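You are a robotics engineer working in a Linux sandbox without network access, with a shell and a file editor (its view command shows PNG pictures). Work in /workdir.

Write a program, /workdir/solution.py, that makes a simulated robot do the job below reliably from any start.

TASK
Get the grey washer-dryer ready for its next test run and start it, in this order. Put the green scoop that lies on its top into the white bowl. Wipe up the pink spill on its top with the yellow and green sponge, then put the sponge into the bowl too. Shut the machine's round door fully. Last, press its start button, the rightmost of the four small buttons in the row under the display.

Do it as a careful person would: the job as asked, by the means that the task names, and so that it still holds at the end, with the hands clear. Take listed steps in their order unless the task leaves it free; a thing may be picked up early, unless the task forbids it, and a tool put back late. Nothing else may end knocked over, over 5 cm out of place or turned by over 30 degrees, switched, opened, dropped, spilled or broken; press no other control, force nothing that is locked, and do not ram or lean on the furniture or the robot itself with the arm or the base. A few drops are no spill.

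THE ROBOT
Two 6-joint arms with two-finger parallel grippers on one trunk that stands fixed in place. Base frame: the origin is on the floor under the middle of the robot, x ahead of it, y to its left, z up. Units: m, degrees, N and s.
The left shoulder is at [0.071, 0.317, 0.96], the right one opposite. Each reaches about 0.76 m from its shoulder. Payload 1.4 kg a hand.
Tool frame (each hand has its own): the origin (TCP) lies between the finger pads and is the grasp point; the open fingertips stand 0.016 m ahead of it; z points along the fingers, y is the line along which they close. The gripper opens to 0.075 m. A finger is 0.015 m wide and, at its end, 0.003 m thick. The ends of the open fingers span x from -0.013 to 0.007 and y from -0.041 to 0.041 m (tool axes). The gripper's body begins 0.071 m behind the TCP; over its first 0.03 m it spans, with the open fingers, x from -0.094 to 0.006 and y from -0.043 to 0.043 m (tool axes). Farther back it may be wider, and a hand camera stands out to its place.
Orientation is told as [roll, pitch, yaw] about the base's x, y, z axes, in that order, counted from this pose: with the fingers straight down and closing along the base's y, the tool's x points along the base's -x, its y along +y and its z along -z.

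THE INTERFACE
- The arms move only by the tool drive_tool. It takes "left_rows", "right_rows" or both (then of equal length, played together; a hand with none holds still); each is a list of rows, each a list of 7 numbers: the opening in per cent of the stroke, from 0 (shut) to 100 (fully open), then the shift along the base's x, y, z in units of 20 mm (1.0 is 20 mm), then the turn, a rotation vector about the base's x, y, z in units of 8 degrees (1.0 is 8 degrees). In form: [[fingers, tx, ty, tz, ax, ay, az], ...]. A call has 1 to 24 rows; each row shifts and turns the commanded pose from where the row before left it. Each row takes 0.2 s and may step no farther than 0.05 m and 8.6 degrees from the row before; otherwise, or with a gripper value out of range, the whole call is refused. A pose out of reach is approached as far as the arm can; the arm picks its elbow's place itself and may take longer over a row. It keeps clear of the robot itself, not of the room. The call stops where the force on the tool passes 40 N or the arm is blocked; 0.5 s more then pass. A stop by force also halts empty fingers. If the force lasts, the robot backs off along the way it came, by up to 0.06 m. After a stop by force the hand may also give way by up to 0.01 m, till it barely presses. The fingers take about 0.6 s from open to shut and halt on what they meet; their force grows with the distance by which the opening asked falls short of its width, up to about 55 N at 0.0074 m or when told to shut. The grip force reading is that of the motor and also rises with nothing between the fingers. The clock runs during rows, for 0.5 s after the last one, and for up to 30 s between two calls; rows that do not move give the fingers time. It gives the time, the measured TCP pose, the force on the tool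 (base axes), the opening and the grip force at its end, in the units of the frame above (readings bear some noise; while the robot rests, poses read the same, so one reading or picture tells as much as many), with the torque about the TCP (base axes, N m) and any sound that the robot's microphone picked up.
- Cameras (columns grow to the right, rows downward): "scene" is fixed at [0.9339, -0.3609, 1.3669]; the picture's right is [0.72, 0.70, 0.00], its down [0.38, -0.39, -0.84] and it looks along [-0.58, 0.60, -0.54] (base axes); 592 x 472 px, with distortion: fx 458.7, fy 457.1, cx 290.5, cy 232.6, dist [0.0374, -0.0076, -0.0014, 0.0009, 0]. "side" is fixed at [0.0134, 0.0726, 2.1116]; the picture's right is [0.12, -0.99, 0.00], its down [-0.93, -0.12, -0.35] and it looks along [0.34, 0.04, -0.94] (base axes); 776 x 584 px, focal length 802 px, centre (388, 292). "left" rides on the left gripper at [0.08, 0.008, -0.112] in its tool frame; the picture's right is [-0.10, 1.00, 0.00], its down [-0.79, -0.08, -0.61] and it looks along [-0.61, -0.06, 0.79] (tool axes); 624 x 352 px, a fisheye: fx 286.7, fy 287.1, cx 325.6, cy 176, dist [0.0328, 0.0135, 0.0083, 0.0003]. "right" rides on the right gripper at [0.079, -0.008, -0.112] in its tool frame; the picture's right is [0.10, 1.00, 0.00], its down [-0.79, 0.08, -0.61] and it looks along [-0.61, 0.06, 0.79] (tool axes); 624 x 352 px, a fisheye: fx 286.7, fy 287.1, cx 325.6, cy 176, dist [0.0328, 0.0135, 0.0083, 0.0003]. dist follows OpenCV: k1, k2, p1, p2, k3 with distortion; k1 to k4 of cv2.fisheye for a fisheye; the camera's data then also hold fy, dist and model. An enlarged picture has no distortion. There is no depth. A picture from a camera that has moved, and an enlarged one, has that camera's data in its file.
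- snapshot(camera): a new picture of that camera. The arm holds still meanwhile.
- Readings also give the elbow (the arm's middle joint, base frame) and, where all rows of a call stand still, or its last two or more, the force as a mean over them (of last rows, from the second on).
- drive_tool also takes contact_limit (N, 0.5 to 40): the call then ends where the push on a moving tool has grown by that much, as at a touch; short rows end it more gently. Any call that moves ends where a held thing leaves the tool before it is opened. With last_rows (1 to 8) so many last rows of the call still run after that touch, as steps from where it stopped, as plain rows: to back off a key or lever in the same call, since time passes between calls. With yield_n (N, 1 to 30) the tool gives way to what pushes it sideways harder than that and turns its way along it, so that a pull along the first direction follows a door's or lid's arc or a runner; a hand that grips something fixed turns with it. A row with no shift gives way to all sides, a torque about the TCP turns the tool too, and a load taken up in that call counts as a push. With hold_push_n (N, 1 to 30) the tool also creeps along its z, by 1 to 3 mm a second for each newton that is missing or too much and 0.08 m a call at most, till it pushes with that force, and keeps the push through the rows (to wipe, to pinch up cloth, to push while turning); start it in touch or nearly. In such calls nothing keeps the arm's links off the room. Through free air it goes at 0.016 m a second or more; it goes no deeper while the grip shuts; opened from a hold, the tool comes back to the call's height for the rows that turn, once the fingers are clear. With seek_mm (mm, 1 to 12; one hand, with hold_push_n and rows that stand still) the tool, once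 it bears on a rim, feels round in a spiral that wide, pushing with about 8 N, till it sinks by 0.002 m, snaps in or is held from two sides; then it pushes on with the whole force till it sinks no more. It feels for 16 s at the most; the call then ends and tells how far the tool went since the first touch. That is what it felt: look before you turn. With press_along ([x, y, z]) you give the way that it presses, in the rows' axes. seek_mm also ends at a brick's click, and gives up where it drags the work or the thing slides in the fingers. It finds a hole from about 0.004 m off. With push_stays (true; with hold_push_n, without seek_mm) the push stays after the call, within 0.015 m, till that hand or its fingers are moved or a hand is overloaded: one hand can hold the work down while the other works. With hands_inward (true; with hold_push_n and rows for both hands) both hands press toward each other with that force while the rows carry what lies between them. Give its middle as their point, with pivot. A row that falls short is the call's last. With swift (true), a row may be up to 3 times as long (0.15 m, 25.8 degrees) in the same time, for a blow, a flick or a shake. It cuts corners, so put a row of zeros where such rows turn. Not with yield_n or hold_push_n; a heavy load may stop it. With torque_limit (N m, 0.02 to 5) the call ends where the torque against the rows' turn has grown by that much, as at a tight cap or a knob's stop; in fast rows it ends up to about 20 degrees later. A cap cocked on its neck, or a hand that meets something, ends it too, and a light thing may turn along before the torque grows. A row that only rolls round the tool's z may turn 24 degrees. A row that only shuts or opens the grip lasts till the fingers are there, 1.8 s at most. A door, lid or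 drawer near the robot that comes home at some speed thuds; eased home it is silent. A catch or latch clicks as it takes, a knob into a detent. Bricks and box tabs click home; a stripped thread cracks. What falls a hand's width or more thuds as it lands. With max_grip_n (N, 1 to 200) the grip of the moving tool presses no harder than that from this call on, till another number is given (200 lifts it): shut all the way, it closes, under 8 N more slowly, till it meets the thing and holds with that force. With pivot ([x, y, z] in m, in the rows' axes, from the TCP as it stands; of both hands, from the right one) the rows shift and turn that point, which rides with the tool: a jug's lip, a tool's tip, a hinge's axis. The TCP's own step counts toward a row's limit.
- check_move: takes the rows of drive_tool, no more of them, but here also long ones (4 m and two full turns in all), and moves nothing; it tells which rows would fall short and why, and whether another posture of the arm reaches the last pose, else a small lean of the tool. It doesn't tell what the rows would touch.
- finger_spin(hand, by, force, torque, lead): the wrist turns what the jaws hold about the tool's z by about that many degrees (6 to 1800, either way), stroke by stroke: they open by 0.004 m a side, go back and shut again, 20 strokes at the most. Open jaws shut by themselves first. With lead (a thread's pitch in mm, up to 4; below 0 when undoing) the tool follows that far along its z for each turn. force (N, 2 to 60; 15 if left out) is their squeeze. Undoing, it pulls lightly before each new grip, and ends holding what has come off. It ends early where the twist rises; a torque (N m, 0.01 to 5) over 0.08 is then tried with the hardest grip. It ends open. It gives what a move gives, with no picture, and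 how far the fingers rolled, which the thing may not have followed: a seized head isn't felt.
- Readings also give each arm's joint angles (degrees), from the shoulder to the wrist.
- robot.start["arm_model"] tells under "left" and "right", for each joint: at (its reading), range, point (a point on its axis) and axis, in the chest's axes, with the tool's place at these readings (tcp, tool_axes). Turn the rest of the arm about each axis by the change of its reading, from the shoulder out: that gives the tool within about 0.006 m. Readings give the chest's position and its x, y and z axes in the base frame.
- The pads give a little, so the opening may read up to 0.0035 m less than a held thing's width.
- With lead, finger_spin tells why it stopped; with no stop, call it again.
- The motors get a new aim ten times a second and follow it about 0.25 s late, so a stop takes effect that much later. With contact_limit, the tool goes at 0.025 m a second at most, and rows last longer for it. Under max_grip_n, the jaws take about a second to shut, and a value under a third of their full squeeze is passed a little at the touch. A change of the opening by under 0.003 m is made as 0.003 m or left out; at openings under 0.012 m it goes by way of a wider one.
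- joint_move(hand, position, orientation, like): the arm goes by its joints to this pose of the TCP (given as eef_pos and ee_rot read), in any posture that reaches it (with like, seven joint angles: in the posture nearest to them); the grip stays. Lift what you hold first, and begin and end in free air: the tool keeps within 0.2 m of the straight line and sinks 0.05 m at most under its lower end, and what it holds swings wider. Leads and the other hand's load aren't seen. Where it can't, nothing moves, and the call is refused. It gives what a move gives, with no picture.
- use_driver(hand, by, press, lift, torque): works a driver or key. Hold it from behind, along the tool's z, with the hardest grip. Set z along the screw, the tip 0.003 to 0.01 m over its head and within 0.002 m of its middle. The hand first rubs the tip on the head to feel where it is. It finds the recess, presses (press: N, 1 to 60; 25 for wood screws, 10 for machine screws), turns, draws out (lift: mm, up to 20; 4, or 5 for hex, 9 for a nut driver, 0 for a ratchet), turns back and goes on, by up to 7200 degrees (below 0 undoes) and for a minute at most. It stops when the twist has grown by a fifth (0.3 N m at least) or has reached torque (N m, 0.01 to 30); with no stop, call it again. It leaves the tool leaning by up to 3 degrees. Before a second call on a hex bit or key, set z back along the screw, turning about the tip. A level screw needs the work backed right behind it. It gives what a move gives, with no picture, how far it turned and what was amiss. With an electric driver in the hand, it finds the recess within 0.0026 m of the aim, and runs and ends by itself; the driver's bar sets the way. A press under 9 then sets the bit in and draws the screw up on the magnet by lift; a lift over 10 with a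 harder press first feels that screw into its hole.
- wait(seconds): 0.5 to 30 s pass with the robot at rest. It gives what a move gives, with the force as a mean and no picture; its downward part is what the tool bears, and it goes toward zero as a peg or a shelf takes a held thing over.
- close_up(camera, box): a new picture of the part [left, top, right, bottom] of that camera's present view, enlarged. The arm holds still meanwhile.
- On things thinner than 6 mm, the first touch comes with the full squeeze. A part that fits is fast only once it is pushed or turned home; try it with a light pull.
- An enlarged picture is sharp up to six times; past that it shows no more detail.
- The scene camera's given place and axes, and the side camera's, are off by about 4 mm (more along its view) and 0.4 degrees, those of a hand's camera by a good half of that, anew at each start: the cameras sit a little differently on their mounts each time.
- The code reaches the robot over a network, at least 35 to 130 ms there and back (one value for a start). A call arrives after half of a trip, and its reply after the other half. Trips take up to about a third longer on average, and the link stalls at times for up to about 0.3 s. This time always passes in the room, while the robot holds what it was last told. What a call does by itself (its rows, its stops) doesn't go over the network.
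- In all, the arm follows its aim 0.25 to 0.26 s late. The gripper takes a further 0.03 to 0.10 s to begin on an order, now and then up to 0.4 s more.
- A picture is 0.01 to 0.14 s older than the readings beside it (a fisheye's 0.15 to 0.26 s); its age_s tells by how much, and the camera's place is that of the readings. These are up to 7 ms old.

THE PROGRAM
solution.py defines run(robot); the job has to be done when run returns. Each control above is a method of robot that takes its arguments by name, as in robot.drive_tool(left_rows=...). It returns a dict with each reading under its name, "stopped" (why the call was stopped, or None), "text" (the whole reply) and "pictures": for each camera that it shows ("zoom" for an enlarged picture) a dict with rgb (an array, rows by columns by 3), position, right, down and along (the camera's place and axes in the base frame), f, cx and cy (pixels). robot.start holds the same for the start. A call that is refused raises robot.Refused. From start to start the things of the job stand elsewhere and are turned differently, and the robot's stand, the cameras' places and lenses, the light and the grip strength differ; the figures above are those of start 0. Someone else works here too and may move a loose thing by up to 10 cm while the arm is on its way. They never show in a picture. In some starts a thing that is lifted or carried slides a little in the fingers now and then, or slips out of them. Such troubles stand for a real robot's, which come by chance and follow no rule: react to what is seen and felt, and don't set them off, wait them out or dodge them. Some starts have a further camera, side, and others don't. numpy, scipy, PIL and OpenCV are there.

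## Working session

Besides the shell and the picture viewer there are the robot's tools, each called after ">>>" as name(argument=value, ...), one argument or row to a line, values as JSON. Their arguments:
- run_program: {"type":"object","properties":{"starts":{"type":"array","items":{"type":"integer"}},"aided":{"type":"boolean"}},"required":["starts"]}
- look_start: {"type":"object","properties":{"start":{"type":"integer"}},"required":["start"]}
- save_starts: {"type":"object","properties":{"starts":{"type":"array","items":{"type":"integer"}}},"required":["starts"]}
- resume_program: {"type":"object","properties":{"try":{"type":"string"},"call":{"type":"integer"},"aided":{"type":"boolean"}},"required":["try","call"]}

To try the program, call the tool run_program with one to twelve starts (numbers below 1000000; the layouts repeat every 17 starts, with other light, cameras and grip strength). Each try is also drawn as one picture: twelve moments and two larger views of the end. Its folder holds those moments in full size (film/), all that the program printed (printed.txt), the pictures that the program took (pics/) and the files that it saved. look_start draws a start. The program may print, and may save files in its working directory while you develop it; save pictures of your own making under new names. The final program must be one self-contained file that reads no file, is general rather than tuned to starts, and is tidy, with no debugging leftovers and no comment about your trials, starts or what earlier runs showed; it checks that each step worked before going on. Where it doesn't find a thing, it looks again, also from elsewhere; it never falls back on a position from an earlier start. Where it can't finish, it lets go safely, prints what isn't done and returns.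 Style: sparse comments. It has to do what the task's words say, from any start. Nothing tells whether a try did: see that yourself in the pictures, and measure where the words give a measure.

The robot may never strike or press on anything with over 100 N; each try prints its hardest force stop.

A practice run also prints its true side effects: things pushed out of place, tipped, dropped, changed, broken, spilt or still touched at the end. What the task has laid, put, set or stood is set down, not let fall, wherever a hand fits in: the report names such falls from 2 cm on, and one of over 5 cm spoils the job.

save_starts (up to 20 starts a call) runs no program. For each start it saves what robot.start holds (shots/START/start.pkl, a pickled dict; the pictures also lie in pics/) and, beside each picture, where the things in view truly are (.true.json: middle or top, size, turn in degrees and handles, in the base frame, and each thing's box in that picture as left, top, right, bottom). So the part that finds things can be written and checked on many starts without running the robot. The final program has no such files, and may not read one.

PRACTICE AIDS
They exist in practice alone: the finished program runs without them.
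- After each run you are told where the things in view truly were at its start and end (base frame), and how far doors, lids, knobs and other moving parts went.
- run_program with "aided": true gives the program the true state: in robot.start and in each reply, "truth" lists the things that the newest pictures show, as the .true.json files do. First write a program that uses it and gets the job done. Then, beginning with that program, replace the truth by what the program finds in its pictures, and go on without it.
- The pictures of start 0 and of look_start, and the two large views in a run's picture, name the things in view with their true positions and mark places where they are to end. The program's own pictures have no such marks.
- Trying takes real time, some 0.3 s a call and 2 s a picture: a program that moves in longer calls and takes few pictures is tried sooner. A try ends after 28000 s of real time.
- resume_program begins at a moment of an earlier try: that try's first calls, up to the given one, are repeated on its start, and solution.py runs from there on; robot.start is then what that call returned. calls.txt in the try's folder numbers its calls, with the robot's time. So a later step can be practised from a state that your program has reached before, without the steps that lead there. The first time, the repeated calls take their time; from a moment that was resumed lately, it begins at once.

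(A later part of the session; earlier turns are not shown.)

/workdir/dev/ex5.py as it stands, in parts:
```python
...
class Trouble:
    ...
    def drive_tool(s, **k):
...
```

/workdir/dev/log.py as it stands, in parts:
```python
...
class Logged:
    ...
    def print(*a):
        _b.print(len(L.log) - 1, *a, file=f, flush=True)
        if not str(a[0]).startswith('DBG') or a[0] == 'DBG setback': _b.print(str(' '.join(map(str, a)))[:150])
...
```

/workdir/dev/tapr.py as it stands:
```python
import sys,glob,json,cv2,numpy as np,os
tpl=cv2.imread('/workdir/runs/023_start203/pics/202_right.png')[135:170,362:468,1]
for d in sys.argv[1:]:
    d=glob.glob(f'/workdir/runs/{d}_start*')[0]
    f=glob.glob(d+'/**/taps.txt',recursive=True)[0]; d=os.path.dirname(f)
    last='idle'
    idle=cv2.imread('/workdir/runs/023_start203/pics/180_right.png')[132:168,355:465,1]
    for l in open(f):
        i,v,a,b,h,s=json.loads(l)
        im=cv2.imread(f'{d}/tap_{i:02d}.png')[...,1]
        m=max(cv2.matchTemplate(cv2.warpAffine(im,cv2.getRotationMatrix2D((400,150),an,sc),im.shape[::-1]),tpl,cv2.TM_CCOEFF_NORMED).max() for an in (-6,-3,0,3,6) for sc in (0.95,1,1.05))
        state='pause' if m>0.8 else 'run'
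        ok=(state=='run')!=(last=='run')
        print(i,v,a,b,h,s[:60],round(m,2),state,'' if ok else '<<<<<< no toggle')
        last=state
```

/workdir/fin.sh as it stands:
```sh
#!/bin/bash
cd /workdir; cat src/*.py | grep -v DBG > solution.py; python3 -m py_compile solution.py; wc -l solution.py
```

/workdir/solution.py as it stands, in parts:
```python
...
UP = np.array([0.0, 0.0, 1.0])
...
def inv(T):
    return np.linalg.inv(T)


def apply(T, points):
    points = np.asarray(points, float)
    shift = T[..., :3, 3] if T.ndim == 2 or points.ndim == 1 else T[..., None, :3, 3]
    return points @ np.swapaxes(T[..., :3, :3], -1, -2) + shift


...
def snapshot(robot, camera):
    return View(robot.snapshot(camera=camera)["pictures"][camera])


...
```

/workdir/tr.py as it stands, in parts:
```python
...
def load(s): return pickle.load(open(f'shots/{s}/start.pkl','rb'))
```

>>> resume_program(
  try="023_start203",
  call=165,
)

```text
start 203: the program ran to its end; ended at 499 s after 181 calls; force stops 1, the hardest at 40 N; side effects: none; picture: runs/028_start203/film.png
truly, at the start (base frame, m): powder scoop middle [0.581, 0.51, 0.866], turned -45.0 degrees; weighing bowl middle [0.556, 0.337, 0.902], turned -45.0 degrees; sponge middle [0.322, 0.528, 0.868]; grey washer-dryer door middle [0.267, 0.228, 0.552], turned to 25.0 degrees (shut 0.0, open 135.0); grey washer-dryer start button middle [0.369, 0.249, 0.784], slid to -0.0 (shut 0.0, open 0.002); grey washer-dryer power button middle [0.209, 0.408, 0.817], slid to -0.0 (shut 0.0, open 0.002); grey washer-dryer program dial middle [0.241, 0.363, 0.797], turned to 45.0 degrees (shut 0.0, open 315.0); grey washer-dryer delay button middle [0.297, 0.321, 0.784], slid to -0.0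 (shut 0.0, open 0.002); grey washer-dryer rinse plus button middle [0.321, 0.297, 0.784], slid to -0.0 (shut 0.0, open 0.002); masking tape strip middle [0.33, 0.289, 0.831], turned -45.0 degrees; grey washer-dryer prewash button middle [0.345, 0.273, 0.784], slid to -0.0 (shut 0.0, open 0.002)
truly, at the end (base frame, m): powder scoop middle [0.551, 0.34, 0.864], turned 5.0 degrees; weighing bowl middle [0.556, 0.337, 0.902], turned -45.0 degrees; sponge middle [0.567, 0.338, 0.89]; grey washer-dryer door middle [0.339, 0.281, 0.552], turned to -0.0 degrees (shut 0.0, open 135.0); grey washer-dryer start button middle [0.369, 0.249, 0.784], slid to -0.0 (shut 0.0, open 0.002); grey washer-dryer prewash button middle [0.345, 0.273, 0.784], slid to -0.0 (shut 0.0, open 0.002); grey washer-dryer spin dial middle [0.416, 0.192, 0.796], turned to 30.0 degrees (shut -90.0, open 90.0); masking tape strip middle [0.33, 0.289, 0.831], turned -45.0 degrees; grey washer-dryer rinse plus button middle [0.321, 0.297, 0.784], slid to -0.0 (shut 0.0, open 0.002); grey washer-dryer delay button middle [0.297, 0.321, 0.784], slid to -0.0 (shut 0.0, open 0.002); grey washer-dryer drum light button middle [0.456, 0.162, 0.814], slid to -0.0 (shut 0.0, open 0.002); grey washer-dryer program dial middle [0.241, 0.363, 0.797], turned to 45.0 degrees (shut 0.0, open 315.0); grey washer-dryer power button middle [0.209, 0.408, 0.817], slid to -0.0 (shut 0.0, open 0.002)
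truly, parts that move: grey washer-dryer door turns from 0 (shut) to 135 (open) degrees: 25 at the start, -0 to 25 on the way, -0 at the end; grey washer-dryer start button slides from 0 (shut) to 2 (open) mm: -0 at the start, -0 to 2 on the way, -0 at the end; grey washer-dryer power button slides from 0 (shut) to 2 (open) mm: -0 at the start, -0 to -0 on the way, -0 at the end; grey washer-dryer program dial turns from 0 (shut) to 315 (open) degrees: 45 at the start, 45 to 45 on the way, 45 at the end; grey washer-dryer delay button slides from 0 (shut) to 2 (open) mm: -0 at the start, -0 to -0 on the way, -0 at the end; grey washer-dryer rinse plus button slides from 0 (shut) to 2 (open) mm: -0 at the start, -0 to -0 on the way, -0 at the end; grey washer-dryer prewash button slides from 0 (shut) to 2 (open) mm: -0 at the start, -0 to -0 on the way, -0 at the end; grey washer-dryer spin dial turns from -90 (shut) to 90 (open) degrees: 30 at the start, 30 to 30 on the way, 30 at the end
```

```bash
cd /workdir && ./fin.sh && python3 dev/tapr.py $(ls runs | tail -1 | cut -c1-3)
```

```text
1514 solution.py
0 F [0.0, 0.0, 0.0] [5.0, -13.4, 0.8] click  0.47 run 
1 I [-0.8, -0.2, 2.2] [-1.3, -13.6, 3.5] click  0.97 pause 
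2 J [-0.8, 0.4, 0.9] [1.8, -12.3, 2.1] click  0.47 run 
3 K [-0.9, -2.3, -1.2] [2.2, -15.5, -0.3] None  0.47 run <<<<<< no toggle
4 L [1.0, -0.3, -2.4] [4.3, -12.7, 1.4] click  0.97 pause 
5 M [-0.0, 0.1, -1.6] [1.3, -12.5, 1.5] click  0.46 run 
6 F [1.0, 3.4, 2.2] [4.2, -10.5, 1.6] click  0.97 pause 
7 I [-0.4, -1.9, -2.9] [-1.2, -15.2, 3.1] click  0.46 run 
8 J [-0.1, 1.9, 1.9] [3.5, -12.9, 1.6] click  0.95 pause 
9 K [-1.7, 3.4, 1.2] [0.4, -13.3, 1.9] click  0.99 pause <<<<<< no toggle
10 L [1.5, -1.6, -1.9] [4.1, -16.5, -2.7] None  0.96 pause <<<<<< no toggle
11 M [-0.5, 1.9, 0.3] [2.9, -12.8, 1.0] click  0.47 run 
12 F [1.5, 0.2, -1.3] [4.6, -12.8, -0.3] click  0.96 pause 
13 I [0.4, -0.8, 0.9] [4.1, -16.1, 0.9] click  0.48 run 
14 J [-1.0, 1.1, 0.0] [3.0, -13.1, 2.4] click  0.96 pause 
15 K [1.6, -1.1, 0.0] [6.2, -15.3, -0.7] click  0.47 run 
16 L [-1.1, 0.7, -0.3] [0.4, -14.8, 1.0] click  0.95 pause 
17 M [-1.1, -2.8, 0.8] [4.0, -16.1, 2.5] None  0.97 pause <<<<<< no toggle
18 F [-0.5, 1.5, 1.9] [2.8, -11.2, 4.0] click  0.47 run 
19 I [-0.6, 2.3, 0.2] [2.3, -11.0, 2.5] click  0.47 run <<<<<< no toggle
20 J [0.5, -0.6, -1.9] [3.7, -13.7, 1.7] click  0.97 pause 
21 K [-1.1, -1.3, 1.5] [-0.8, -18.5, -0.8] None  0.97 pause <<<<<< no toggle
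22 L [-0.7, -2.4, 0.9] [1.4, -16.4, 3.8] None  0.92 pause <<<<<< no toggle
23 M [-1.6, 1.0, 0.3] [2.8, -16.5, -3.5] None  0.47 run 
24 F [0.1, 0.1, 2.1] [4.6, -15.3, 1.7] click  0.95 pause 
25 I [0.8, 0.4, -0.1] [3.2, -14.1, 1.4] click  0.46 run 
26 J [-0.4, 2.3, -1.8] [1.4, -11.6, 1.8] click  0.97 pause 
27 K [0.6, -0.7, -2.1] [5.2, -14.4, -1.6] click  0.5 run 
28 L [-1.6, 2.1, 1.9] [-2.8, 11.6, 4.2] click stopped in row 3 (right hand): the force on the tool passed  0.46 run <<<<<< no toggle
29 M [-2.3, -1.0, -3.3] [-3.4, -16.0, 0.3] click  0.95 pause 
```

```bash
cd /workdir && cat > dev/tapx.py <<'EOF'
import numpy as np, json
from PIL import Image
from scipy.spatial.transform import Rotation as Ro
IN=np.array([0.7071,0.7071,0]); RT=np.array([0.7071,-0.7071,0]); UP=np.array([0,0,1.])
def run(robot):
    rng=np.random.default_rng(SEED)
    st={'r':robot.start,'f':0}
    rot=lambda: Ro.from_euler('xyz',st['r']['right_ee_rot'],degrees=True)
    pos=lambda: np.array(st['r']['right_eef_pos'])+rot().apply([0,0,-0.016])
    P0,R0=pos(),rot()
    z=R0.apply([0,0,-1]); print('z axis',z@RT,z@IN,z@UP,'y',R0.apply([0,1,0])@UP)
    def drive(steps, rest=1, turn=np.zeros(3), **o):
        st['r']=robot.drive_tool(right_rows=[[st['f'],*(np.array(s)/0.02),*(turn/8/len(steps))] for s in steps]+[[st['f']]+[0]*6]*rest, **o)
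        return st['r']
    def goto(p, R, within=0.0015, pace=0.006, times=4, **o):
        for i in range(times):
            d=p-pos()
            if np.linalg.norm(d)<within: break
            n=max(int(np.linalg.norm(d)/pace)+1, 3*(i==0))
            t=(R*rot().inv()).as_rotvec(degrees=True)
            drive([d*(1 if i==0 else 0.85)/n]*n, turn=t*(i==0), **o)
    def limited(n, step=0.003):
        return drive([step*IN]*int(0.034/step)+[-0.018*IN, 0.012*UP-0.012*IN],0,contact_limit=n,last_rows=2)
    def poke(depth, rows=2, dwell=0):
        return drive([depth/rows*IN]*rows+[0*IN]*dwell+[-(depth+0.01)*IN, 0.012*UP-0.005*IN],0)
    for i,c in enumerate(PLAN):
        off=rng.uniform(-1,1,3)*0.001+np.array([c.get('x',-1.5),0,c.get('z',0)])/1000
        st['f']=c.get('f',0)
        R=Ro.from_rotvec(c.get('up',0)*RT+c.get('yaw',0)*UP+c.get('roll',0)*IN,degrees=True)*R0
        goto(P0+off[0]*RT+off[1]*IN+off[2]*UP,R,max_grip_n=c.get('g',15))
        a=pos()-P0
        r=limited(c['n']) if 'n' in c else poke(c.get('d',22)/1000,c.get('rows',2),c.get('w',1))
        b=pos()-P0
        goto(P0-0.025*IN+0.02*UP+0.012*RT,R0,times=1,pace=0.02)
        Image.fromarray(np.asarray(robot.snapshot(camera='right')['pictures']['right']['rgb'])).save(f'tap_{i:02d}.png')
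        with open('taps.txt','a') as f:
            print(json.dumps([i,' '.join(f'{k}={v}' for k,v in c.items()),[round(1000*a@e,1) for e in (RT,IN,UP)],[round(1000*b@e) for e in (RT,IN,UP)],r.get('heard'),(r['stopped'] or '')[:7]]),file=f)
EOF
(echo "SEED=3; PLAN=[{},dict(f=6),dict(g=200),dict(up=10),dict(up=-10),dict(yaw=-8)]*4"; cat dev/tapx.py) > solution.py
```

```text
(no output)
```

>>> resume_program(
  try="023_start203",
  call=165,
)

```text
start 203: the program ran to its end; ended at 463 s after 143 calls; force stops 4, the hardest at 40 N; side effects: none; picture: runs/029_start203/film.png
truly, at the start (base frame, m): powder scoop middle [0.581, 0.51, 0.866], turned -45.0 degrees; weighing bowl middle [0.556, 0.337, 0.902], turned -45.0 degrees; sponge middle [0.322, 0.528, 0.868]; grey washer-dryer door middle [0.267, 0.228, 0.552], turned to 25.0 degrees (shut 0.0, open 135.0); grey washer-dryer start button middle [0.369, 0.249, 0.784], slid to -0.0 (shut 0.0, open 0.002); grey washer-dryer power button middle [0.209, 0.408, 0.817], slid to -0.0 (shut 0.0, open 0.002); grey washer-dryer program dial middle [0.241, 0.363, 0.797], turned to 45.0 degrees (shut 0.0, open 315.0); grey washer-dryer delay button middle [0.297, 0.321, 0.784], slid to -0.0 (shut 0.0, open 0.002); grey washer-dryer rinse plus button middle [0.321, 0.297, 0.784], slid to -0.0 (shut 0.0, open 0.002); masking tape strip middle [0.33, 0.289, 0.831], turned -45.0 degrees; grey washer-dryer prewash button middle [0.345, 0.273, 0.784], slid to -0.0 (shut 0.0, open 0.002)
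truly, at the end (base frame, m): powder scoop middle [0.551, 0.34, 0.864], turned 5.0 degrees; weighing bowl middle [0.556, 0.337, 0.902], turned -45.0 degrees; sponge middle [0.567, 0.338, 0.89]; grey washer-dryer door middle [0.339, 0.281, 0.552], turned to -0.0 degrees (shut 0.0, open 135.0); grey washer-dryer start button middle [0.369, 0.249, 0.784], slid to -0.0 (shut 0.0, open 0.002); grey washer-dryer prewash button middle [0.345, 0.273, 0.784], slid to -0.0 (shut 0.0, open 0.002); grey washer-dryer spin dial middle [0.416, 0.192, 0.796], turned to 30.0 degrees (shut -90.0, open 90.0); masking tape strip middle [0.33, 0.289, 0.831], turned -45.0 degrees; grey washer-dryer rinse plus button middle [0.321, 0.297, 0.784], slid to -0.0 (shut 0.0, open 0.002); grey washer-dryer delay button middle [0.297, 0.321, 0.784], slid to -0.0 (shut 0.0, open 0.002); grey washer-dryer drum light button middle [0.456, 0.162, 0.814], slid to -0.0 (shut 0.0, open 0.002); grey washer-dryer program dial middle [0.241, 0.363, 0.797], turned to 45.0 degrees (shut 0.0, open 315.0); grey washer-dryer power button middle [0.209, 0.408, 0.817], slid to -0.0 (shut 0.0, open 0.002)
truly, parts that move: grey washer-dryer door turns from 0 (shut) to 135 (open) degrees: 25 at the start, -0 to 25 on the way, -0 at the end; grey washer-dryer start button slides from 0 (shut) to 2 (open) mm: -0 at the start, -0 to 2 on the way, -0 at the end; grey washer-dryer power button slides from 0 (shut) to 2 (open) mm: -0 at the start, -0 to -0 on the way, -0 at the end; grey washer-dryer program dial turns from 0 (shut) to 315 (open) degrees: 45 at the start, 45 to 45 on the way, 45 at the end; grey washer-dryer delay button slides from 0 (shut) to 2 (open) mm: -0 at the start, -0 to -0 on the way, -0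 at the end; grey washer-dryer rinse plus button slides from 0 (shut) to 2 (open) mm: -0 at the start, -0 to -0 on the way, -0 at the end; grey washer-dryer prewash button slides from 0 (shut) to 2 (open) mm: -0 at the start, -0 to -0 on the way, -0 at the end; grey washer-dryer spin dial turns from -90 (shut) to 90 (open) degrees: 30 at the start, 30 to 30 on the way, 30 at the end
z axis -0.08030142047075665 0.9503839231650111 -0.30050729192935055 y 0.07883661221404042
```

```bash
cd /workdir && ./fin.sh && python3 dev/tapr.py $(ls runs | tail -1 | cut -c1-3)
```

```text
1514 solution.py
0  [-1.7, 0.4, 1.4] [3, -17, 0] click, click  0.95 pause <<<<<< no toggle
1 f=6 [-1.7, -0.3, 0.3] [2, -16, -1] click  0.48 run 
2 g=200 [-1.6, -1.1, -0.3] [0, -15, 2] click, click  0.48 run <<<<<< no toggle
3 up=10 [-1.4, -0.2, 1.1] [0, -5, -10] click  0.96 pause 
4 up=-10 [-2.7, 2.0, 2.3] [4, -15, -2] click, click  0.47 run 
5 yaw=-8 [-0.7, -0.2, -0.2] [3, -15, 2] click  0.93 pause 
6  [-0.6, 0.3, -0.0] [-3, 11, 1] click, click, click, click stopped 0.46 run 
7 f=6 [0.7, -0.6, -0.2] [3, -16, -1] click  0.48 run <<<<<< no toggle
8 g=200 [-1.1, 0.5, 1.1] [2, -15, 0] click  0.96 pause 
9 up=10 [-2.3, -0.4, 1.7] [-1, -5, -12] click, click  0.97 pause <<<<<< no toggle
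10 up=-10 [-1.3, -0.7, 0.1] [3, -16, -1] click  0.47 run 
11 yaw=-8 [0.6, -1.1, -0.1] [2, -16, 1] click  0.96 pause 
12  [-1.4, -0.2, 0.2] [3, -14, -1] click  0.46 run 
13 f=6 [-1.7, 0.3, -0.2] [0, -13, 1] click  0.96 pause 
14 g=200 [-0.7, 1.1, -0.4] [-4, 11, 4] click, click, click, click stopped 0.46 run 
15 up=10 [-1.3, 1.2, 0.1] [1, -6, -11] click  0.99 pause 
16 up=-10 [-1.4, 0.3, 0.4] [3, -16, 0] click  0.47 run 
17 yaw=-8 [-1.2, -0.5, -0.1] [4, -16, 0] click  0.47 run <<<<<< no toggle
18  [-0.9, -1.0, -0.6] [5, -14, 2] click  0.97 pause 
19 f=6 [-2.0, -0.0, -1.2] [-4, 11, 2] click stopped 0.46 run 
20 g=200 [-2.4, 0.1, -1.2] [1, -15, 3] click  0.97 pause 
21 up=10 [-1.1, 1.2, 0.1] [0, -6, -12] click  0.48 run 
22 up=-10 [0.1, -1.7, 1.0] [-3, 10, 2] click, click, click, click stopped 0.46 run <<<<<< no toggle
23 yaw=-8 [-0.9, 0.5, 2.1] [4, -16, 1] click  0.91 pause 
```

```bash
cd /workdir && (echo "SEED=4; PLAN=[dict(d=12,rows=4),dict(d=14,rows=5),dict(d=16,rows=5)]*9"; cat dev/tapx.py) > solution.py
```

```text
(no output)
```

>>> resume_program(
  try="023_start203",
  call=165,
)

```text
start 203: the program ran to its end; ended at 510 s after 167 calls; force stops 0; side effects: none; picture: runs/030_start203/film.png
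truly, at the start (base frame, m): powder scoop middle [0.581, 0.51, 0.866], turned -45.0 degrees; weighing bowl middle [0.556, 0.337, 0.902], turned -45.0 degrees; sponge middle [0.322, 0.528, 0.868]; grey washer-dryer door middle [0.267, 0.228, 0.552], turned to 25.0 degrees (shut 0.0, open 135.0); grey washer-dryer start button middle [0.369, 0.249, 0.784], slid to -0.0 (shut 0.0, open 0.002); grey washer-dryer power button middle [0.209, 0.408, 0.817], slid to -0.0 (shut 0.0, open 0.002); grey washer-dryer program dial middle [0.241, 0.363, 0.797], turned to 45.0 degrees (shut 0.0, open 315.0); grey washer-dryer delay button middle [0.297, 0.321, 0.784], slid to -0.0 (shut 0.0, open 0.002); grey washer-dryer rinse plus button middle [0.321, 0.297, 0.784], slid to -0.0 (shut 0.0, open 0.002); masking tape strip middle [0.33, 0.289, 0.831], turned -45.0 degrees; grey washer-dryer prewash button middle [0.345, 0.273, 0.784], slid to -0.0 (shut 0.0, open 0.002)
truly, at the end (base frame, m): powder scoop middle [0.551, 0.34, 0.864], turned 5.0 degrees; weighing bowl middle [0.556, 0.337, 0.902], turned -45.0 degrees; sponge middle [0.567, 0.338, 0.89]; grey washer-dryer door middle [0.339, 0.281, 0.552], turned to -0.0 degrees (shut 0.0, open 135.0); grey washer-dryer start button middle [0.369, 0.249, 0.784], slid to -0.0 (shut 0.0, open 0.002); grey washer-dryer prewash button middle [0.345, 0.273, 0.784], slid to -0.0 (shut 0.0, open 0.002); grey washer-dryer spin dial middle [0.416, 0.192, 0.796], turned to 30.0 degrees (shut -90.0, open 90.0); masking tape strip middle [0.33, 0.289, 0.831], turned -45.0 degrees; grey washer-dryer rinse plus button middle [0.321, 0.297, 0.784], slid to -0.0 (shut 0.0, open 0.002); grey washer-dryer delay button middle [0.297, 0.321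, 0.784], slid to -0.0 (shut 0.0, open 0.002); grey washer-dryer drum light button middle [0.456, 0.162, 0.814], slid to -0.0 (shut 0.0, open 0.002); grey washer-dryer program dial middle [0.241, 0.363, 0.797], turned to 45.0 degrees (shut 0.0, open 315.0); grey washer-dryer power button middle [0.209, 0.408, 0.817], slid to -0.0 (shut 0.0, open 0.002)
truly, parts that move: grey washer-dryer door turns from 0 (shut) to 135 (open) degrees: 25 at the start, -0 to 25 on the way, -0 at the end; grey washer-dryer start button slides from 0 (shut) to 2 (open) mm: -0 at the start, -0 to -0 on the way, -0 at the end; grey washer-dryer power button slides from 0 (shut) to 2 (open) mm: -0 at the start, -0 to -0 on the way, -0 at the end; grey washer-dryer program dial turns from 0 (shut) to 315 (open) degrees: 45 at the start, 45 to 45 on the way, 45 at the end; grey washer-dryer delay button slides from 0 (shut) to 2 (open) mm: -0 at the start, -0 to -0 on the way, -0 at the end; grey washer-dryer rinse plus button slides from 0 (shut) to 2 (open) mm: -0 at the start, -0 to -0 on the way, -0 at the end; grey washer-dryer prewash button slides from 0 (shut) to 2 (open) mm: -0 at the start, -0 to -0 on the way, -0 at the end; grey washer-dryer spin dial turns from -90 (shut) to 90 (open) degrees: 30 at the start, 30 to 30 on the way, 30 at the end
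z axis -0.08030142047075665 0.9503839231650111 -0.30050729192935055 y 0.07883661221404042
```

```bash
cd /workdir && ./fin.sh && python3 dev/tapr.py $(ls runs | tail -1 | cut -c1-3)
```

```text
1514 solution.py
0 d=12 rows=4 [0.0, 0.0, 0.0] [5, -13, 0] click  0.47 run 
1 d=14 rows=5 [-2.9, 0.2, -0.2] [-2, -14, 1] click  0.96 pause 
2 d=16 rows=5 [-0.3, 0.2, 1.7] [2, -13, 2] click  0.46 run 
3 d=12 rows=4 [-0.7, 0.3, -1.1] [1, -14, 2] click  0.96 pause 
4 d=14 rows=5 [-1.8, 1.2, 1.4] [1, -12, 0] click  0.46 run 
5 d=16 rows=5 [-2.1, 0.7, -0.0] [1, -14, 0] click, click  0.98 pause 
6 d=12 rows=4 [-2.1, -0.3, 0.4] [2, -14, 0] click  0.47 run 
7 d=14 rows=5 [-0.2, -0.3, -3.3] [3, -13, 2] click  0.99 pause 
8 d=16 rows=5 [-2.3, 1.2, 1.4] [-1, -15, 1] click  0.47 run 
9 d=12 rows=4 [0.8, -0.6, -0.1] [4, -14, 1] click  0.95 pause 
10 d=14 rows=5 [-1.3, -0.2, -0.1] [-1, -16, 2] click  0.48 run 
11 d=16 rows=5 [-0.4, -0.1, 0.3] [2, -15, 1] click  0.97 pause 
12 d=12 rows=4 [-2.6, 2.0, 2.2] [2, -15, 0] click  0.47 run 
13 d=14 rows=5 [-2.0, -0.2, 0.0] [0, -13, 3] click, click  0.47 run <<<<<< no toggle
14 d=16 rows=5 [-2.1, 0.9, 1.0] [1, -15, 0] click  0.95 pause 
15 d=12 rows=4 [-1.1, -1.2, 0.6] [3, -13, 3] click  0.47 run 
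16 d=14 rows=5 [-0.8, -0.2, 0.8] [0, -14, 3] click  0.95 pause 
17 d=16 rows=5 [-1.9, -0.2, 0.5] [2, -14, 1] click  0.47 run 
18 d=12 rows=4 [-0.8, -0.6, -1.0] [2, -13, 2] click  0.98 pause 
19 d=14 rows=5 [-2.2, 2.3, 1.3] [0, -14, 3] click  0.47 run 
20 d=16 rows=5 [-1.2, 0.7, 0.2] [2, -12, 3] click  0.46 run <<<<<< no toggle
21 d=12 rows=4 [-1.6, -0.1, -0.3] [1, -16, 3] click  0.93 pause 
22 d=14 rows=5 [-2.5, 0.2, 0.4] [1, -14, 6] click  0.47 run 
23 d=16 rows=5 [-1.1, -0.2, -1.3] [4, -14, 0] click  0.99 pause 
24 d=12 rows=4 [-1.7, 1.5, 0.4] [2, -13, 1] click  0.46 run 
25 d=14 rows=5 [-1.8, -1.3, -0.5] [1, -16, 1] click, click  0.47 run <<<<<< no toggle
26 d=16 rows=5 [-1.7, 1.5, 0.1] [2, -14, 0] click  0.96 pause 
```

```bash
cd /workdir && grep -n "FINGERTIP *=" src/*.py; (echo "SEED=5; PLAN=[dict(d=21,rows=5,z=-3.5),dict(d=21,rows=5,z=-6),dict(d=21,rows=5,z=4)]*9"; cat dev/tapx.py) > solution.py
```

```text
src/00_head.py:13:FINGERTIP = np.array([-0.006, 0.0, 0.0165])
```

>>> resume_program(
  try="023_start203",
  call=165,
)

```text
start 203: the program ran to its end; ended at 506 s after 160 calls; force stops 2, the hardest at 40 N; side effects: none; picture: runs/031_start203/film.png
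truly, at the start (base frame, m): powder scoop middle [0.581, 0.51, 0.866], turned -45.0 degrees; weighing bowl middle [0.556, 0.337, 0.902], turned -45.0 degrees; sponge middle [0.322, 0.528, 0.868]; grey washer-dryer door middle [0.267, 0.228, 0.552], turned to 25.0 degrees (shut 0.0, open 135.0); grey washer-dryer start button middle [0.369, 0.249, 0.784], slid to -0.0 (shut 0.0, open 0.002); grey washer-dryer power button middle [0.209, 0.408, 0.817], slid to -0.0 (shut 0.0, open 0.002); grey washer-dryer program dial middle [0.241, 0.363, 0.797], turned to 45.0 degrees (shut 0.0, open 315.0); grey washer-dryer delay button middle [0.297, 0.321, 0.784], slid to -0.0 (shut 0.0, open 0.002); grey washer-dryer rinse plus button middle [0.321, 0.297, 0.784], slid to -0.0 (shut 0.0, open 0.002); masking tape strip middle [0.33, 0.289, 0.831], turned -45.0 degrees; grey washer-dryer prewash button middle [0.345, 0.273, 0.784], slid to -0.0 (shut 0.0, open 0.002)
truly, at the end (base frame, m): powder scoop middle [0.551, 0.34, 0.864], turned 5.0 degrees; weighing bowl middle [0.556, 0.337, 0.902], turned -45.0 degrees; sponge middle [0.567, 0.338, 0.89]; grey washer-dryer door middle [0.339, 0.281, 0.552], turned to -0.0 degrees (shut 0.0, open 135.0); grey washer-dryer start button middle [0.369, 0.249, 0.784], slid to -0.0 (shut 0.0, open 0.002); grey washer-dryer prewash button middle [0.345, 0.273, 0.784], slid to -0.0 (shut 0.0, open 0.002); grey washer-dryer spin dial middle [0.416, 0.192, 0.796], turned to 30.0 degrees (shut -90.0, open 90.0); masking tape strip middle [0.33, 0.289, 0.831], turned -45.0 degrees; grey washer-dryer rinse plus button middle [0.321, 0.297, 0.784], slid to -0.0 (shut 0.0, open 0.002); grey washer-dryer delay button middle [0.297, 0.321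, 0.784], slid to -0.0 (shut 0.0, open 0.002); grey washer-dryer drum light button middle [0.456, 0.162, 0.814], slid to -0.0 (shut 0.0, open 0.002); grey washer-dryer program dial middle [0.241, 0.363, 0.797], turned to 45.0 degrees (shut 0.0, open 315.0); grey washer-dryer power button middle [0.209, 0.408, 0.817], slid to -0.0 (shut 0.0, open 0.002)
truly, parts that move: grey washer-dryer door turns from 0 (shut) to 135 (open) degrees: 25 at the start, -0 to 25 on the way, -0 at the end; grey washer-dryer start button slides from 0 (shut) to 2 (open) mm: -0 at the start, -0 to -0 on the way, -0 at the end; grey washer-dryer power button slides from 0 (shut) to 2 (open) mm: -0 at the start, -0 to -0 on the way, -0 at the end; grey washer-dryer program dial turns from 0 (shut) to 315 (open) degrees: 45 at the start, 45 to 45 on the way, 45 at the end; grey washer-dryer delay button slides from 0 (shut) to 2 (open) mm: -0 at the start, -0 to -0 on the way, -0 at the end; grey washer-dryer rinse plus button slides from 0 (shut) to 2 (open) mm: -0 at the start, -0 to -0 on the way, -0 at the end; grey washer-dryer prewash button slides from 0 (shut) to 2 (open) mm: -0 at the start, -0 to -0 on the way, -0 at the end; grey washer-dryer spin dial turns from -90 (shut) to 90 (open) degrees: 30 at the start, 30 to 30 on the way, 30 at the end
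z axis -0.08030142047075665 0.9503839231650111 -0.30050729192935055 y 0.07883661221404042
```

```bash
cd /workdir && ./fin.sh && python3 dev/tapr.py $(ls runs | tail -1 | cut -c1-3) | sort -k4,4 -s
```

```text
1514 solution.py
0 d=21 rows=5 z=-3.5 [0.0, 1.1, -3.2] [3, -13, -3] click  0.47 run 
3 d=21 rows=5 z=-3.5 [-0.1, -0.5, -4.8] [4, -15, -5] click  0.47 run 
6 d=21 rows=5 z=-3.5 [-1.8, -0.5, -3.7] [2, -15, -3] click  0.47 run 
9 d=21 rows=5 z=-3.5 [-1.0, 1.3, -4.0] [3, -13, -5] click  0.95 pause 
12 d=21 rows=5 z=-3.5 [-1.0, -0.4, -3.6] [3, -15, -4] click  0.47 run 
15 d=21 rows=5 z=-3.5 [-1.7, 1.4, -3.1] [2, -15, -3] click  0.94 pause 
18 d=21 rows=5 z=-3.5 [-1.1, 0.1, -4.1] [1, -14, -1] click  0.48 run 
21 d=21 rows=5 z=-3.5 [-1.6, 0.8, -1.6] [2, -15, -3] click, click  0.97 pause <<<<<< no toggle
24 d=21 rows=5 z=-3.5 [-1.5, -0.3, -4.1] [3, -14, -5] click  0.47 run 
1 d=21 rows=5 z=-6 [-1.6, -0.8, -6.2] [0, -17, -5] None  0.47 run <<<<<< no toggle
4 d=21 rows=5 z=-6 [-1.5, 1.4, -6.4] [-2, 9, -7] None stopped 0.46 run <<<<<< no toggle
7 d=21 rows=5 z=-6 [-1.5, -0.4, -7.2] [1, -14, -8] click  0.95 pause 
10 d=21 rows=5 z=-6 [-1.2, -0.9, -5.6] [-2, 9, -8] None stopped 0.46 run 
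13 d=21 rows=5 z=-6 [-1.2, 0.2, -6.6] [3, -14, -5] click  0.96 pause 
16 d=21 rows=5 z=-6 [-2.9, 0.8, -6.1] [0, -12, -6] click  0.47 run 
19 d=21 rows=5 z=-6 [-1.8, 1.4, -5.1] [1, -12, -5] click  0.46 run <<<<<< no toggle
22 d=21 rows=5 z=-6 [-1.5, 0.7, -4.1] [2, -16, -5] click  0.48 run 
25 d=21 rows=5 z=-6 [-0.7, 0.5, -5.4] [1, -14, -6] None  0.47 run <<<<<< no toggle
2 d=21 rows=5 z=4 [-0.8, -1.2, 2.1] [3, -15, 1] click  0.98 pause 
5 d=21 rows=5 z=4 [-0.6, -1.2, 3.0] [3, -15, 4] click  0.98 pause 
8 d=21 rows=5 z=4 [-1.3, 0.9, 3.5] [2, -14, 3] click  0.47 run 
11 d=21 rows=5 z=4 [-1.3, -0.2, 3.4] [2, -14, 2] click  0.97 pause 
14 d=21 rows=5 z=4 [-2.0, -0.4, 5.1] [1, -14, 7] click  0.46 run 
17 d=21 rows=5 z=4 [-1.1, 0.5, 6.0] [3, -13, 4] click  0.97 pause 
20 d=21 rows=5 z=4 [-1.3, 0.2, 3.4] [4, -17, 1] click  0.98 pause 
23 d=21 rows=5 z=4 [-2.4, 0.2, 5.3] [2, -15, 7] click  0.99 pause 
26 d=21 rows=5 z=4 [-0.9, -0.4, 4.8] [2, -15, 3] click  0.97 pause 
```

```bash
cd /workdir && (echo "SEED=6; PLAN=[dict(d=21,rows=5,z=5),dict(d=21,rows=5,z=7.5),dict(d=21,rows=5,z=10),dict(d=21,rows=5,z=12.5)]*7"; cat dev/tapx.py) > solution.py
```

```text
(no output)
```

>>> resume_program(
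  try="023_start203",
  call=165,
)

```text
start 203: the program ran to its end; ended at 506 s after 161 calls; force stops 0; side effects: none; picture: runs/032_start203/film.png
truly, at the start (base frame, m): powder scoop middle [0.581, 0.51, 0.866], turned -45.0 degrees; weighing bowl middle [0.556, 0.337, 0.902], turned -45.0 degrees; sponge middle [0.322, 0.528, 0.868]; grey washer-dryer door middle [0.267, 0.228, 0.552], turned to 25.0 degrees (shut 0.0, open 135.0); grey washer-dryer start button middle [0.369, 0.249, 0.784], slid to -0.0 (shut 0.0, open 0.002); grey washer-dryer power button middle [0.209, 0.408, 0.817], slid to -0.0 (shut 0.0, open 0.002); grey washer-dryer program dial middle [0.241, 0.363, 0.797], turned to 45.0 degrees (shut 0.0, open 315.0); grey washer-dryer delay button middle [0.297, 0.321, 0.784], slid to -0.0 (shut 0.0, open 0.002); grey washer-dryer rinse plus button middle [0.321, 0.297, 0.784], slid to -0.0 (shut 0.0, open 0.002); masking tape strip middle [0.33, 0.289, 0.831], turned -45.0 degrees; grey washer-dryer prewash button middle [0.345, 0.273, 0.784], slid to -0.0 (shut 0.0, open 0.002)
truly, at the end (base frame, m): powder scoop middle [0.551, 0.34, 0.864], turned 5.0 degrees; weighing bowl middle [0.556, 0.337, 0.902], turned -45.0 degrees; sponge middle [0.567, 0.338, 0.89]; grey washer-dryer door middle [0.339, 0.281, 0.552], turned to -0.0 degrees (shut 0.0, open 135.0); grey washer-dryer start button middle [0.369, 0.249, 0.784], slid to -0.0 (shut 0.0, open 0.002); grey washer-dryer prewash button middle [0.345, 0.273, 0.784], slid to -0.0 (shut 0.0, open 0.002); grey washer-dryer spin dial middle [0.416, 0.192, 0.796], turned to 30.0 degrees (shut -90.0, open 90.0); masking tape strip middle [0.33,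 0.289, 0.831], turned -45.0 degrees; grey washer-dryer rinse plus button middle [0.321, 0.297, 0.784], slid to -0.0 (shut 0.0, open 0.002); grey washer-dryer drum light button middle [0.456, 0.162, 0.814], slid to -0.0 (shut 0.0, open 0.002); grey washer-dryer delay button middle [0.297, 0.321, 0.784], slid to -0.0 (shut 0.0, open 0.002); grey washer-dryer program dial middle [0.241, 0.363, 0.797], turned to 45.0 degrees (shut 0.0, open 315.0); grey washer-dryer power button middle [0.209, 0.408, 0.817], slid to -0.0 (shut 0.0, open 0.002)
truly, parts that move: grey washer-dryer door turns from 0 (shut) to 135 (open) degrees: 25 at the start, -0 to 25 on the way, -0 at the end; grey washer-dryer start button slides from 0 (shut) to 2 (open) mm: -0 at the start, -0 to -0 on the way, -0 at the end; grey washer-dryer power button slides from 0 (shut) to 2 (open) mm: -0 at the start, -0 to -0 on the way, -0 at the end; grey washer-dryer program dial turns from 0 (shut) to 315 (open) degrees: 45 at the start, 45 to 45 on the way, 45 at the end; grey washer-dryer delay button slides from 0 (shut) to 2 (open) mm: -0 at the start, -0 to -0 on the way, -0 at the end; grey washer-dryer rinse plus button slides from 0 (shut) to 2 (open) mm: -0 at the start, -0 to -0 on the way, -0 at the end; grey washer-dryer prewash button slides from 0 (shut) to 2 (open) mm: -0 at the start, -0 to -0 on the way, -0 at the end; grey washer-dryer spin dial turns from -90 (shut) to 90 (open) degrees: 30 at the start, 30 to 30 on the way, 30 at the end
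z axis -0.08030142047075665 0.9503839231650111 -0.30050729192935055 y 0.07883661221404042
```

```bash
cd /workdir && ./fin.sh && python3 dev/tapr.py $(ls runs | tail -1 | cut -c1-3) | sort -k4,4 -s
```

```text
1514 solution.py
2 d=21 rows=5 z=10 [-1.1, 0.1, 10.6] [3, -13, 11] None  0.97 pause 
6 d=21 rows=5 z=10 [-1.0, -0.3, 9.5] [1, -14, 9] click  0.46 run 
10 d=21 rows=5 z=10 [-1.5, -1.0, 8.7] [1, -15, 11] click  0.97 pause 
14 d=21 rows=5 z=10 [-2.6, -0.2, 10.5] [3, -14, 12] None  0.47 run 
18 d=21 rows=5 z=10 [-2.4, 0.3, 11.4] [3, -18, 10] click  0.98 pause 
22 d=21 rows=5 z=10 [-1.6, -0.1, 10.2] [1, -15, 14] None  0.47 run <<<<<< no toggle
26 d=21 rows=5 z=10 [-2.0, 0.3, 9.2] [1, -12, 12] None  0.98 pause 
3 d=21 rows=5 z=12.5 [-2.9, -0.7, 13.2] [-2, -15, 17] None  0.97 pause <<<<<< no toggle
7 d=21 rows=5 z=12.5 [-1.4, -1.3, 12.6] [2, -14, 12] None  0.47 run <<<<<< no toggle
11 d=21 rows=5 z=12.5 [-0.3, 0.0, 12.5] [4, -14, 15] None  0.96 pause <<<<<< no toggle
15 d=21 rows=5 z=12.5 [-0.6, -2.3, 11.7] [1, -15, 14] None  0.99 pause 
19 d=21 rows=5 z=12.5 [-2.0, -0.8, 12.1] [1, -13, 14] None  0.97 pause <<<<<< no toggle
23 d=21 rows=5 z=12.5 [-1.0, 0.7, 12.9] [4, -15, 13] None  0.46 run <<<<<< no toggle
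27 d=21 rows=5 z=12.5 [-0.1, 0.5, 11.6] [3, -13, 12] None  0.47 run 
0 d=21 rows=5 z=5 [-1.0, -0.6, 3.6] [2, -12, 18] None  0.47 run 
4 d=21 rows=5 z=5 [-1.8, 0.0, 4.8] [2, -13, 6] click  0.47 run 
8 d=21 rows=5 z=5 [-0.8, -0.4, 3.2] [2, -14, 4] click  0.97 pause 
12 d=21 rows=5 z=5 [-0.0, -1.2, 4.7] [2, -15, 6] click  0.47 run 
16 d=21 rows=5 z=5 [-0.7, -1.0, 3.6] [4, -16, 3] click  0.47 run 
20 d=21 rows=5 z=5 [-1.9, 0.1, 6.2] [4, -14, 6] click  0.47 run 
24 d=21 rows=5 z=5 [-1.4, 0.4, 5.9] [2, -15, 6] click  0.94 pause 
1 d=21 rows=5 z=7.5 [-1.8, 0.9, 8.0] [1, -13, 9] click  0.47 run <<<<<< no toggle
5 d=21 rows=5 z=7.5 [-0.6, -1.7, 6.0] [4, -16, 6] click  0.95 pause 
9 d=21 rows=5 z=7.5 [-0.5, -1.1, 6.6] [3, -15, 8] click  0.47 run 
13 d=21 rows=5 z=7.5 [-2.4, 1.0, 9.5] [0, -15, 9] click  0.98 pause 
17 d=21 rows=5 z=7.5 [-1.3, 0.3, 7.0] [2, -12, 13] None  0.46 run <<<<<< no toggle
21 d=21 rows=5 z=7.5 [-1.7, 0.3, 5.9] [2, -13, 12] None  0.46 run <<<<<< no toggle
25 d=21 rows=5 z=7.5 [-1.6, 0.3, 8.7] [2, -13, 11] click  0.47 run 
```

```bash
cd /workdir && (echo "SEED=7; PLAN=[dict(d=21,rows=5,x=3),dict(d=21,rows=5,x=6),dict(d=21,rows=5,x=-6),dict(d=21,rows=5,x=-1.5)]*7"; cat dev/tapx.py) > solution.py
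```

```text
(no output)
```

>>> resume_program(
  try="023_start203",
  call=165,
)

```text
start 203: the program ran to its end; ended at 512 s after 165 calls; force stops 0; side effects: none; picture: runs/033_start203/film.png
truly, at the start (base frame, m): powder scoop middle [0.581, 0.51, 0.866], turned -45.0 degrees; weighing bowl middle [0.556, 0.337, 0.902], turned -45.0 degrees; sponge middle [0.322, 0.528, 0.868]; grey washer-dryer door middle [0.267, 0.228, 0.552], turned to 25.0 degrees (shut 0.0, open 135.0); grey washer-dryer start button middle [0.369, 0.249, 0.784], slid to -0.0 (shut 0.0, open 0.002); grey washer-dryer power button middle [0.209, 0.408, 0.817], slid to -0.0 (shut 0.0, open 0.002); grey washer-dryer program dial middle [0.241, 0.363, 0.797], turned to 45.0 degrees (shut 0.0, open 315.0); grey washer-dryer delay button middle [0.297, 0.321, 0.784], slid to -0.0 (shut 0.0, open 0.002); grey washer-dryer rinse plus button middle [0.321, 0.297, 0.784], slid to -0.0 (shut 0.0, open 0.002); masking tape strip middle [0.33, 0.289, 0.831], turned -45.0 degrees; grey washer-dryer prewash button middle [0.345, 0.273, 0.784], slid to -0.0 (shut 0.0, open 0.002)
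truly, at the end (base frame, m): powder scoop middle [0.551, 0.34, 0.864], turned 5.0 degrees; weighing bowl middle [0.556, 0.337, 0.902], turned -45.0 degrees; sponge middle [0.567, 0.338, 0.89]; grey washer-dryer door middle [0.339, 0.281, 0.552], turned to -0.0 degrees (shut 0.0, open 135.0); grey washer-dryer start button middle [0.369, 0.249, 0.784], slid to -0.0 (shut 0.0, open 0.002); grey washer-dryer prewash button middle [0.345, 0.273, 0.784], slid to -0.0 (shut 0.0, open 0.002); grey washer-dryer spin dial middle [0.416, 0.192, 0.796], turned to 30.0 degrees (shut -90.0, open 90.0); masking tape strip middle [0.33, 0.289, 0.831], turned -45.0 degrees; grey washer-dryer rinse plus button middle [0.321, 0.297, 0.784], slid to -0.0 (shut 0.0, open 0.002); grey washer-dryer drum light button middle [0.456, 0.162, 0.814], slid to -0.0 (shut 0.0, open 0.002); grey washer-dryer delay button middle [0.297, 0.321, 0.784], slid to -0.0 (shut 0.0, open 0.002); grey washer-dryer program dial middle [0.241, 0.363, 0.797], turned to 45.0 degrees (shut 0.0, open 315.0); grey washer-dryer power button middle [0.209, 0.408, 0.817], slid to -0.0 (shut 0.0, open 0.002)
truly, parts that move: grey washer-dryer door turns from 0 (shut) to 135 (open) degrees: 25 at the start, -0 to 25 on the way, -0 at the end; grey washer-dryer start button slides from 0 (shut) to 2 (open) mm: -0 at the start, -0 to -0 on the way, -0 at the end; grey washer-dryer power button slides from 0 (shut) to 2 (open) mm: -0 at the start, -0 to -0 on the way, -0 at the end; grey washer-dryer program dial turns from 0 (shut) to 315 (open) degrees: 45 at the start, 45 to 45 on the way, 45 at the end; grey washer-dryer delay button slides from 0 (shut) to 2 (open) mm: -0 at the start, -0 to -0 on the way, -0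 at the end; grey washer-dryer rinse plus button slides from 0 (shut) to 2 (open) mm: -0 at the start, -0 to -0 on the way, -0 at the end; grey washer-dryer prewash button slides from 0 (shut) to 2 (open) mm: -0 at the start, -0 to -0 on the way, -0 at the end; grey washer-dryer spin dial turns from -90 (shut) to 90 (open) degrees: 30 at the start, 30 to 30 on the way, 30 at the end
z axis -0.08030142047075665 0.9503839231650111 -0.30050729192935055 y 0.07883661221404042
```

```bash
cd /workdir && ./fin.sh && python3 dev/tapr.py $(ls runs | tail -1 | cut -c1-3) | sort -k4,4 -s
```

```text
1514 solution.py
3 d=21 rows=5 x=-1.5 [-1.3, -0.1, -0.5] [4, -15, -1] click  0.97 pause 
7 d=21 rows=5 x=-1.5 [-2.3, 0.5, -0.8] [1, -14, -1] click  0.93 pause 
11 d=21 rows=5 x=-1.5 [-2.0, 0.8, -1.1] [0, -13, 0] click, click  0.47 run 
15 d=21 rows=5 x=-1.5 [-0.1, -1.4, -0.9] [5, -15, -2] click  0.47 run 
19 d=21 rows=5 x=-1.5 [-1.5, 0.8, -0.6] [2, -13, 1] click  0.47 run 
23 d=21 rows=5 x=-1.5 [-1.7, 0.5, -0.6] [1, -13, 0] click  0.95 pause 
27 d=21 rows=5 x=-1.5 [-0.8, 0.1, -0.9] [2, -15, 0] click  0.95 pause 
2 d=21 rows=5 x=-6 [-7.0, -0.0, -0.2] [-3, -15, 1] click  0.47 run 
6 d=21 rows=5 x=-6 [-6.3, 0.1, -1.2] [-4, -13, -2] click  0.47 run 
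10 d=21 rows=5 x=-6 [-6.4, -0.5, 0.0] [-5, -17, 1] click, click  0.99 pause <<<<<< no toggle
14 d=21 rows=5 x=-6 [-7.1, 1.3, 0.5] [-3, -14, -1] click  0.96 pause 
18 d=21 rows=5 x=-6 [-6.5, -0.5, -0.3] [-2, -15, 1] click  0.96 pause 
22 d=21 rows=5 x=-6 [-6.1, -1.1, 0.5] [-4, -17, 3] click  0.47 run <<<<<< no toggle
26 d=21 rows=5 x=-6 [-6.3, -1.0, -0.0] [-3, -14, 0] click  0.46 run 
0 d=21 rows=5 x=3 [3.7, 1.7, 0.9] [8, -13, 0] click  0.46 run 
4 d=21 rows=5 x=3 [2.2, 1.0, 1.1] [6, -14, 1] click  0.47 run 
8 d=21 rows=5 x=3 [2.3, 0.7, 0.6] [7, -13, 1] click  0.46 run 
12 d=21 rows=5 x=3 [3.3, -0.1, 0.7] [7, -15, 2] click  0.97 pause 
16 d=21 rows=5 x=3 [3.2, -0.1, -1.2] [6, -13, -1] click  0.97 pause 
20 d=21 rows=5 x=3 [3.7, -1.0, 0.2] [8, -16, 0] click  0.98 pause 
24 d=21 rows=5 x=3 [4.6, -0.2, -0.0] [8, -14, -4] click  0.47 run 
1 d=21 rows=5 x=6 [4.5, 0.6, 1.5] [7, -14, 2] click  0.95 pause 
5 d=21 rows=5 x=6 [5.8, -0.1, 0.8] [9, -15, -1] click  0.95 pause 
9 d=21 rows=5 x=6 [6.3, -0.6, 0.0] [11, -15, 2] click  0.97 pause 
13 d=21 rows=5 x=6 [5.1, -0.0, 2.1] [9, -15, 1] click  0.47 run 
17 d=21 rows=5 x=6 [5.7, -0.4, 0.8] [10, -15, 0] click  0.47 run 
21 d=21 rows=5 x=6 [5.4, -0.8, -1.7] [9, -13, 2] click  0.46 run 
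25 d=21 rows=5 x=6 [6.2, 1.9, 1.6] [10, -13, 4] click  0.96 pause 
```

```bash
cd /workdir && python3 - <<'EOF'
import json,glob
seen=set()
for f in sorted(glob.glob('shots/*/pics/*.true.json')):
    d=json.load(open(f))
    for t in (d if isinstance(d,list) else d.get('things',d)):
        if t['name']=='grey washer-dryer start button': seen.add((int(f.split('/')[1])%17,tuple(t['axis']),tuple(t['centre'])))
for s in sorted(seen): print(s)
EOF
for s in 201 204 206 207 208 209 210 211 212; do echo $s $(tail -22 runs/023_start$s/calls.txt | head -12 | sed 's/ s drive_tool//; s/ s snapshot/S/' | tr '\n' ';'); done
```

```text
(0, (0.71, 0.71, 0.0), (0.44, 0.178, 0.784))
(1, (0.71, 0.71, 0.0), (0.475, 0.213, 0.784))
(2, (0.71, 0.71, 0.0), (0.44, 0.249, 0.784))
(3, (0.71, 0.71, 0.0), (0.369, 0.249, 0.784))
(4, (0.71, 0.71, 0.0), (0.44, 0.249, 0.784))
(5, (0.71, 0.71, 0.0), (0.369, 0.249, 0.784))
(6, (0.71, 0.71, 0.0), (0.369, 0.249, 0.784))
(7, (0.71, 0.71, 0.0), (0.369, 0.249, 0.784))
(8, (0.71, 0.71, 0.0), (0.369, 0.249, 0.784))
(9, (0.71, 0.71, 0.0), (0.44, 0.249, 0.784))
(10, (0.71, 0.71, 0.0), (0.475, 0.213, 0.784))
(11, (0.71, 0.71, 0.0), (0.44, 0.249, 0.784))
(12, (0.71, 0.71, 0.0), (0.369, 0.249, 0.784))
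(13, (0.71, 0.71, 0.0), (0.369, 0.249, 0.784))
(14, (0.71, 0.71, 0.0), (0.369, 0.249, 0.784))
(15, (0.71, 0.71, 0.0), (0.44, 0.249, 0.784))
(16, (0.71, 0.71, 0.0), (0.369, 0.249, 0.784))
201 164 244.1;165 245.0;166 245.1S;167 247.4;168 248.3;169 249.3;170 250.3;171 251.2;172 253.7;173 255.3;174 256.7;175 258.1;
204 163 255.2S;164 256.6;165 257.6;166 257.8S;167 260.1;168 261.2;169 262.2;170 265.0;171 266.6;172 268.1;173 269.3;174 270.6;
206 159 236.3;160 237.3;161 237.3S;162 238.8;163 239.8;164 239.8S;165 242.4;166 243.5;167 246.2;168 248.0;169 249.4;170 250.7;
207 163 251.0;164 252.1;165 252.2S;166 253.5;167 254.5;168 254.6S;169 257.0;170 258.1;171 260.8;172 262.7;173 264.1;174 265.3;
208 163 248.9;164 249.0S;165 250.6;166 251.8;167 251.9S;168 254.5;169 255.5;170 256.5;171 259.1;172 260.9;173 262.5;174 263.9;
209 180 270.6;181 271.6;182 271.6S;183 272.9;184 273.9;185 274.0S;186 276.4;187 277.3;188 280.0;189 281.6;190 283.0;191 284.4;
210 163 258.8S;164 260.1;165 261.1;166 261.1S;167 263.4;168 264.3;169 265.3;170 266.3;171 268.9;172 270.7;173 272.3;174 273.7;
211 161 243.1;162 243.2S;163 244.5;164 245.7;165 245.8S;166 248.1;167 249.1;168 251.8;169 253.6;170 255.0;171 256.2;172 257.2;
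212 175 269.9;176 270.0S;177 271.4;178 272.4;179 272.5S;180 274.9;181 275.9;182 276.9;183 279.7;184 281.5;185 282.9;186 284.1;
```

```bash
cd /workdir && (echo "SEED=8; PLAN=[dict(d=12,rows=4,x=3.5),dict(d=15,rows=5,x=3.5),dict(d=18,rows=6,x=3.5),dict(d=18,rows=6,x=-1)]*6"; cat dev/tapx.py) > solution.py
```

```text
(no output)
```

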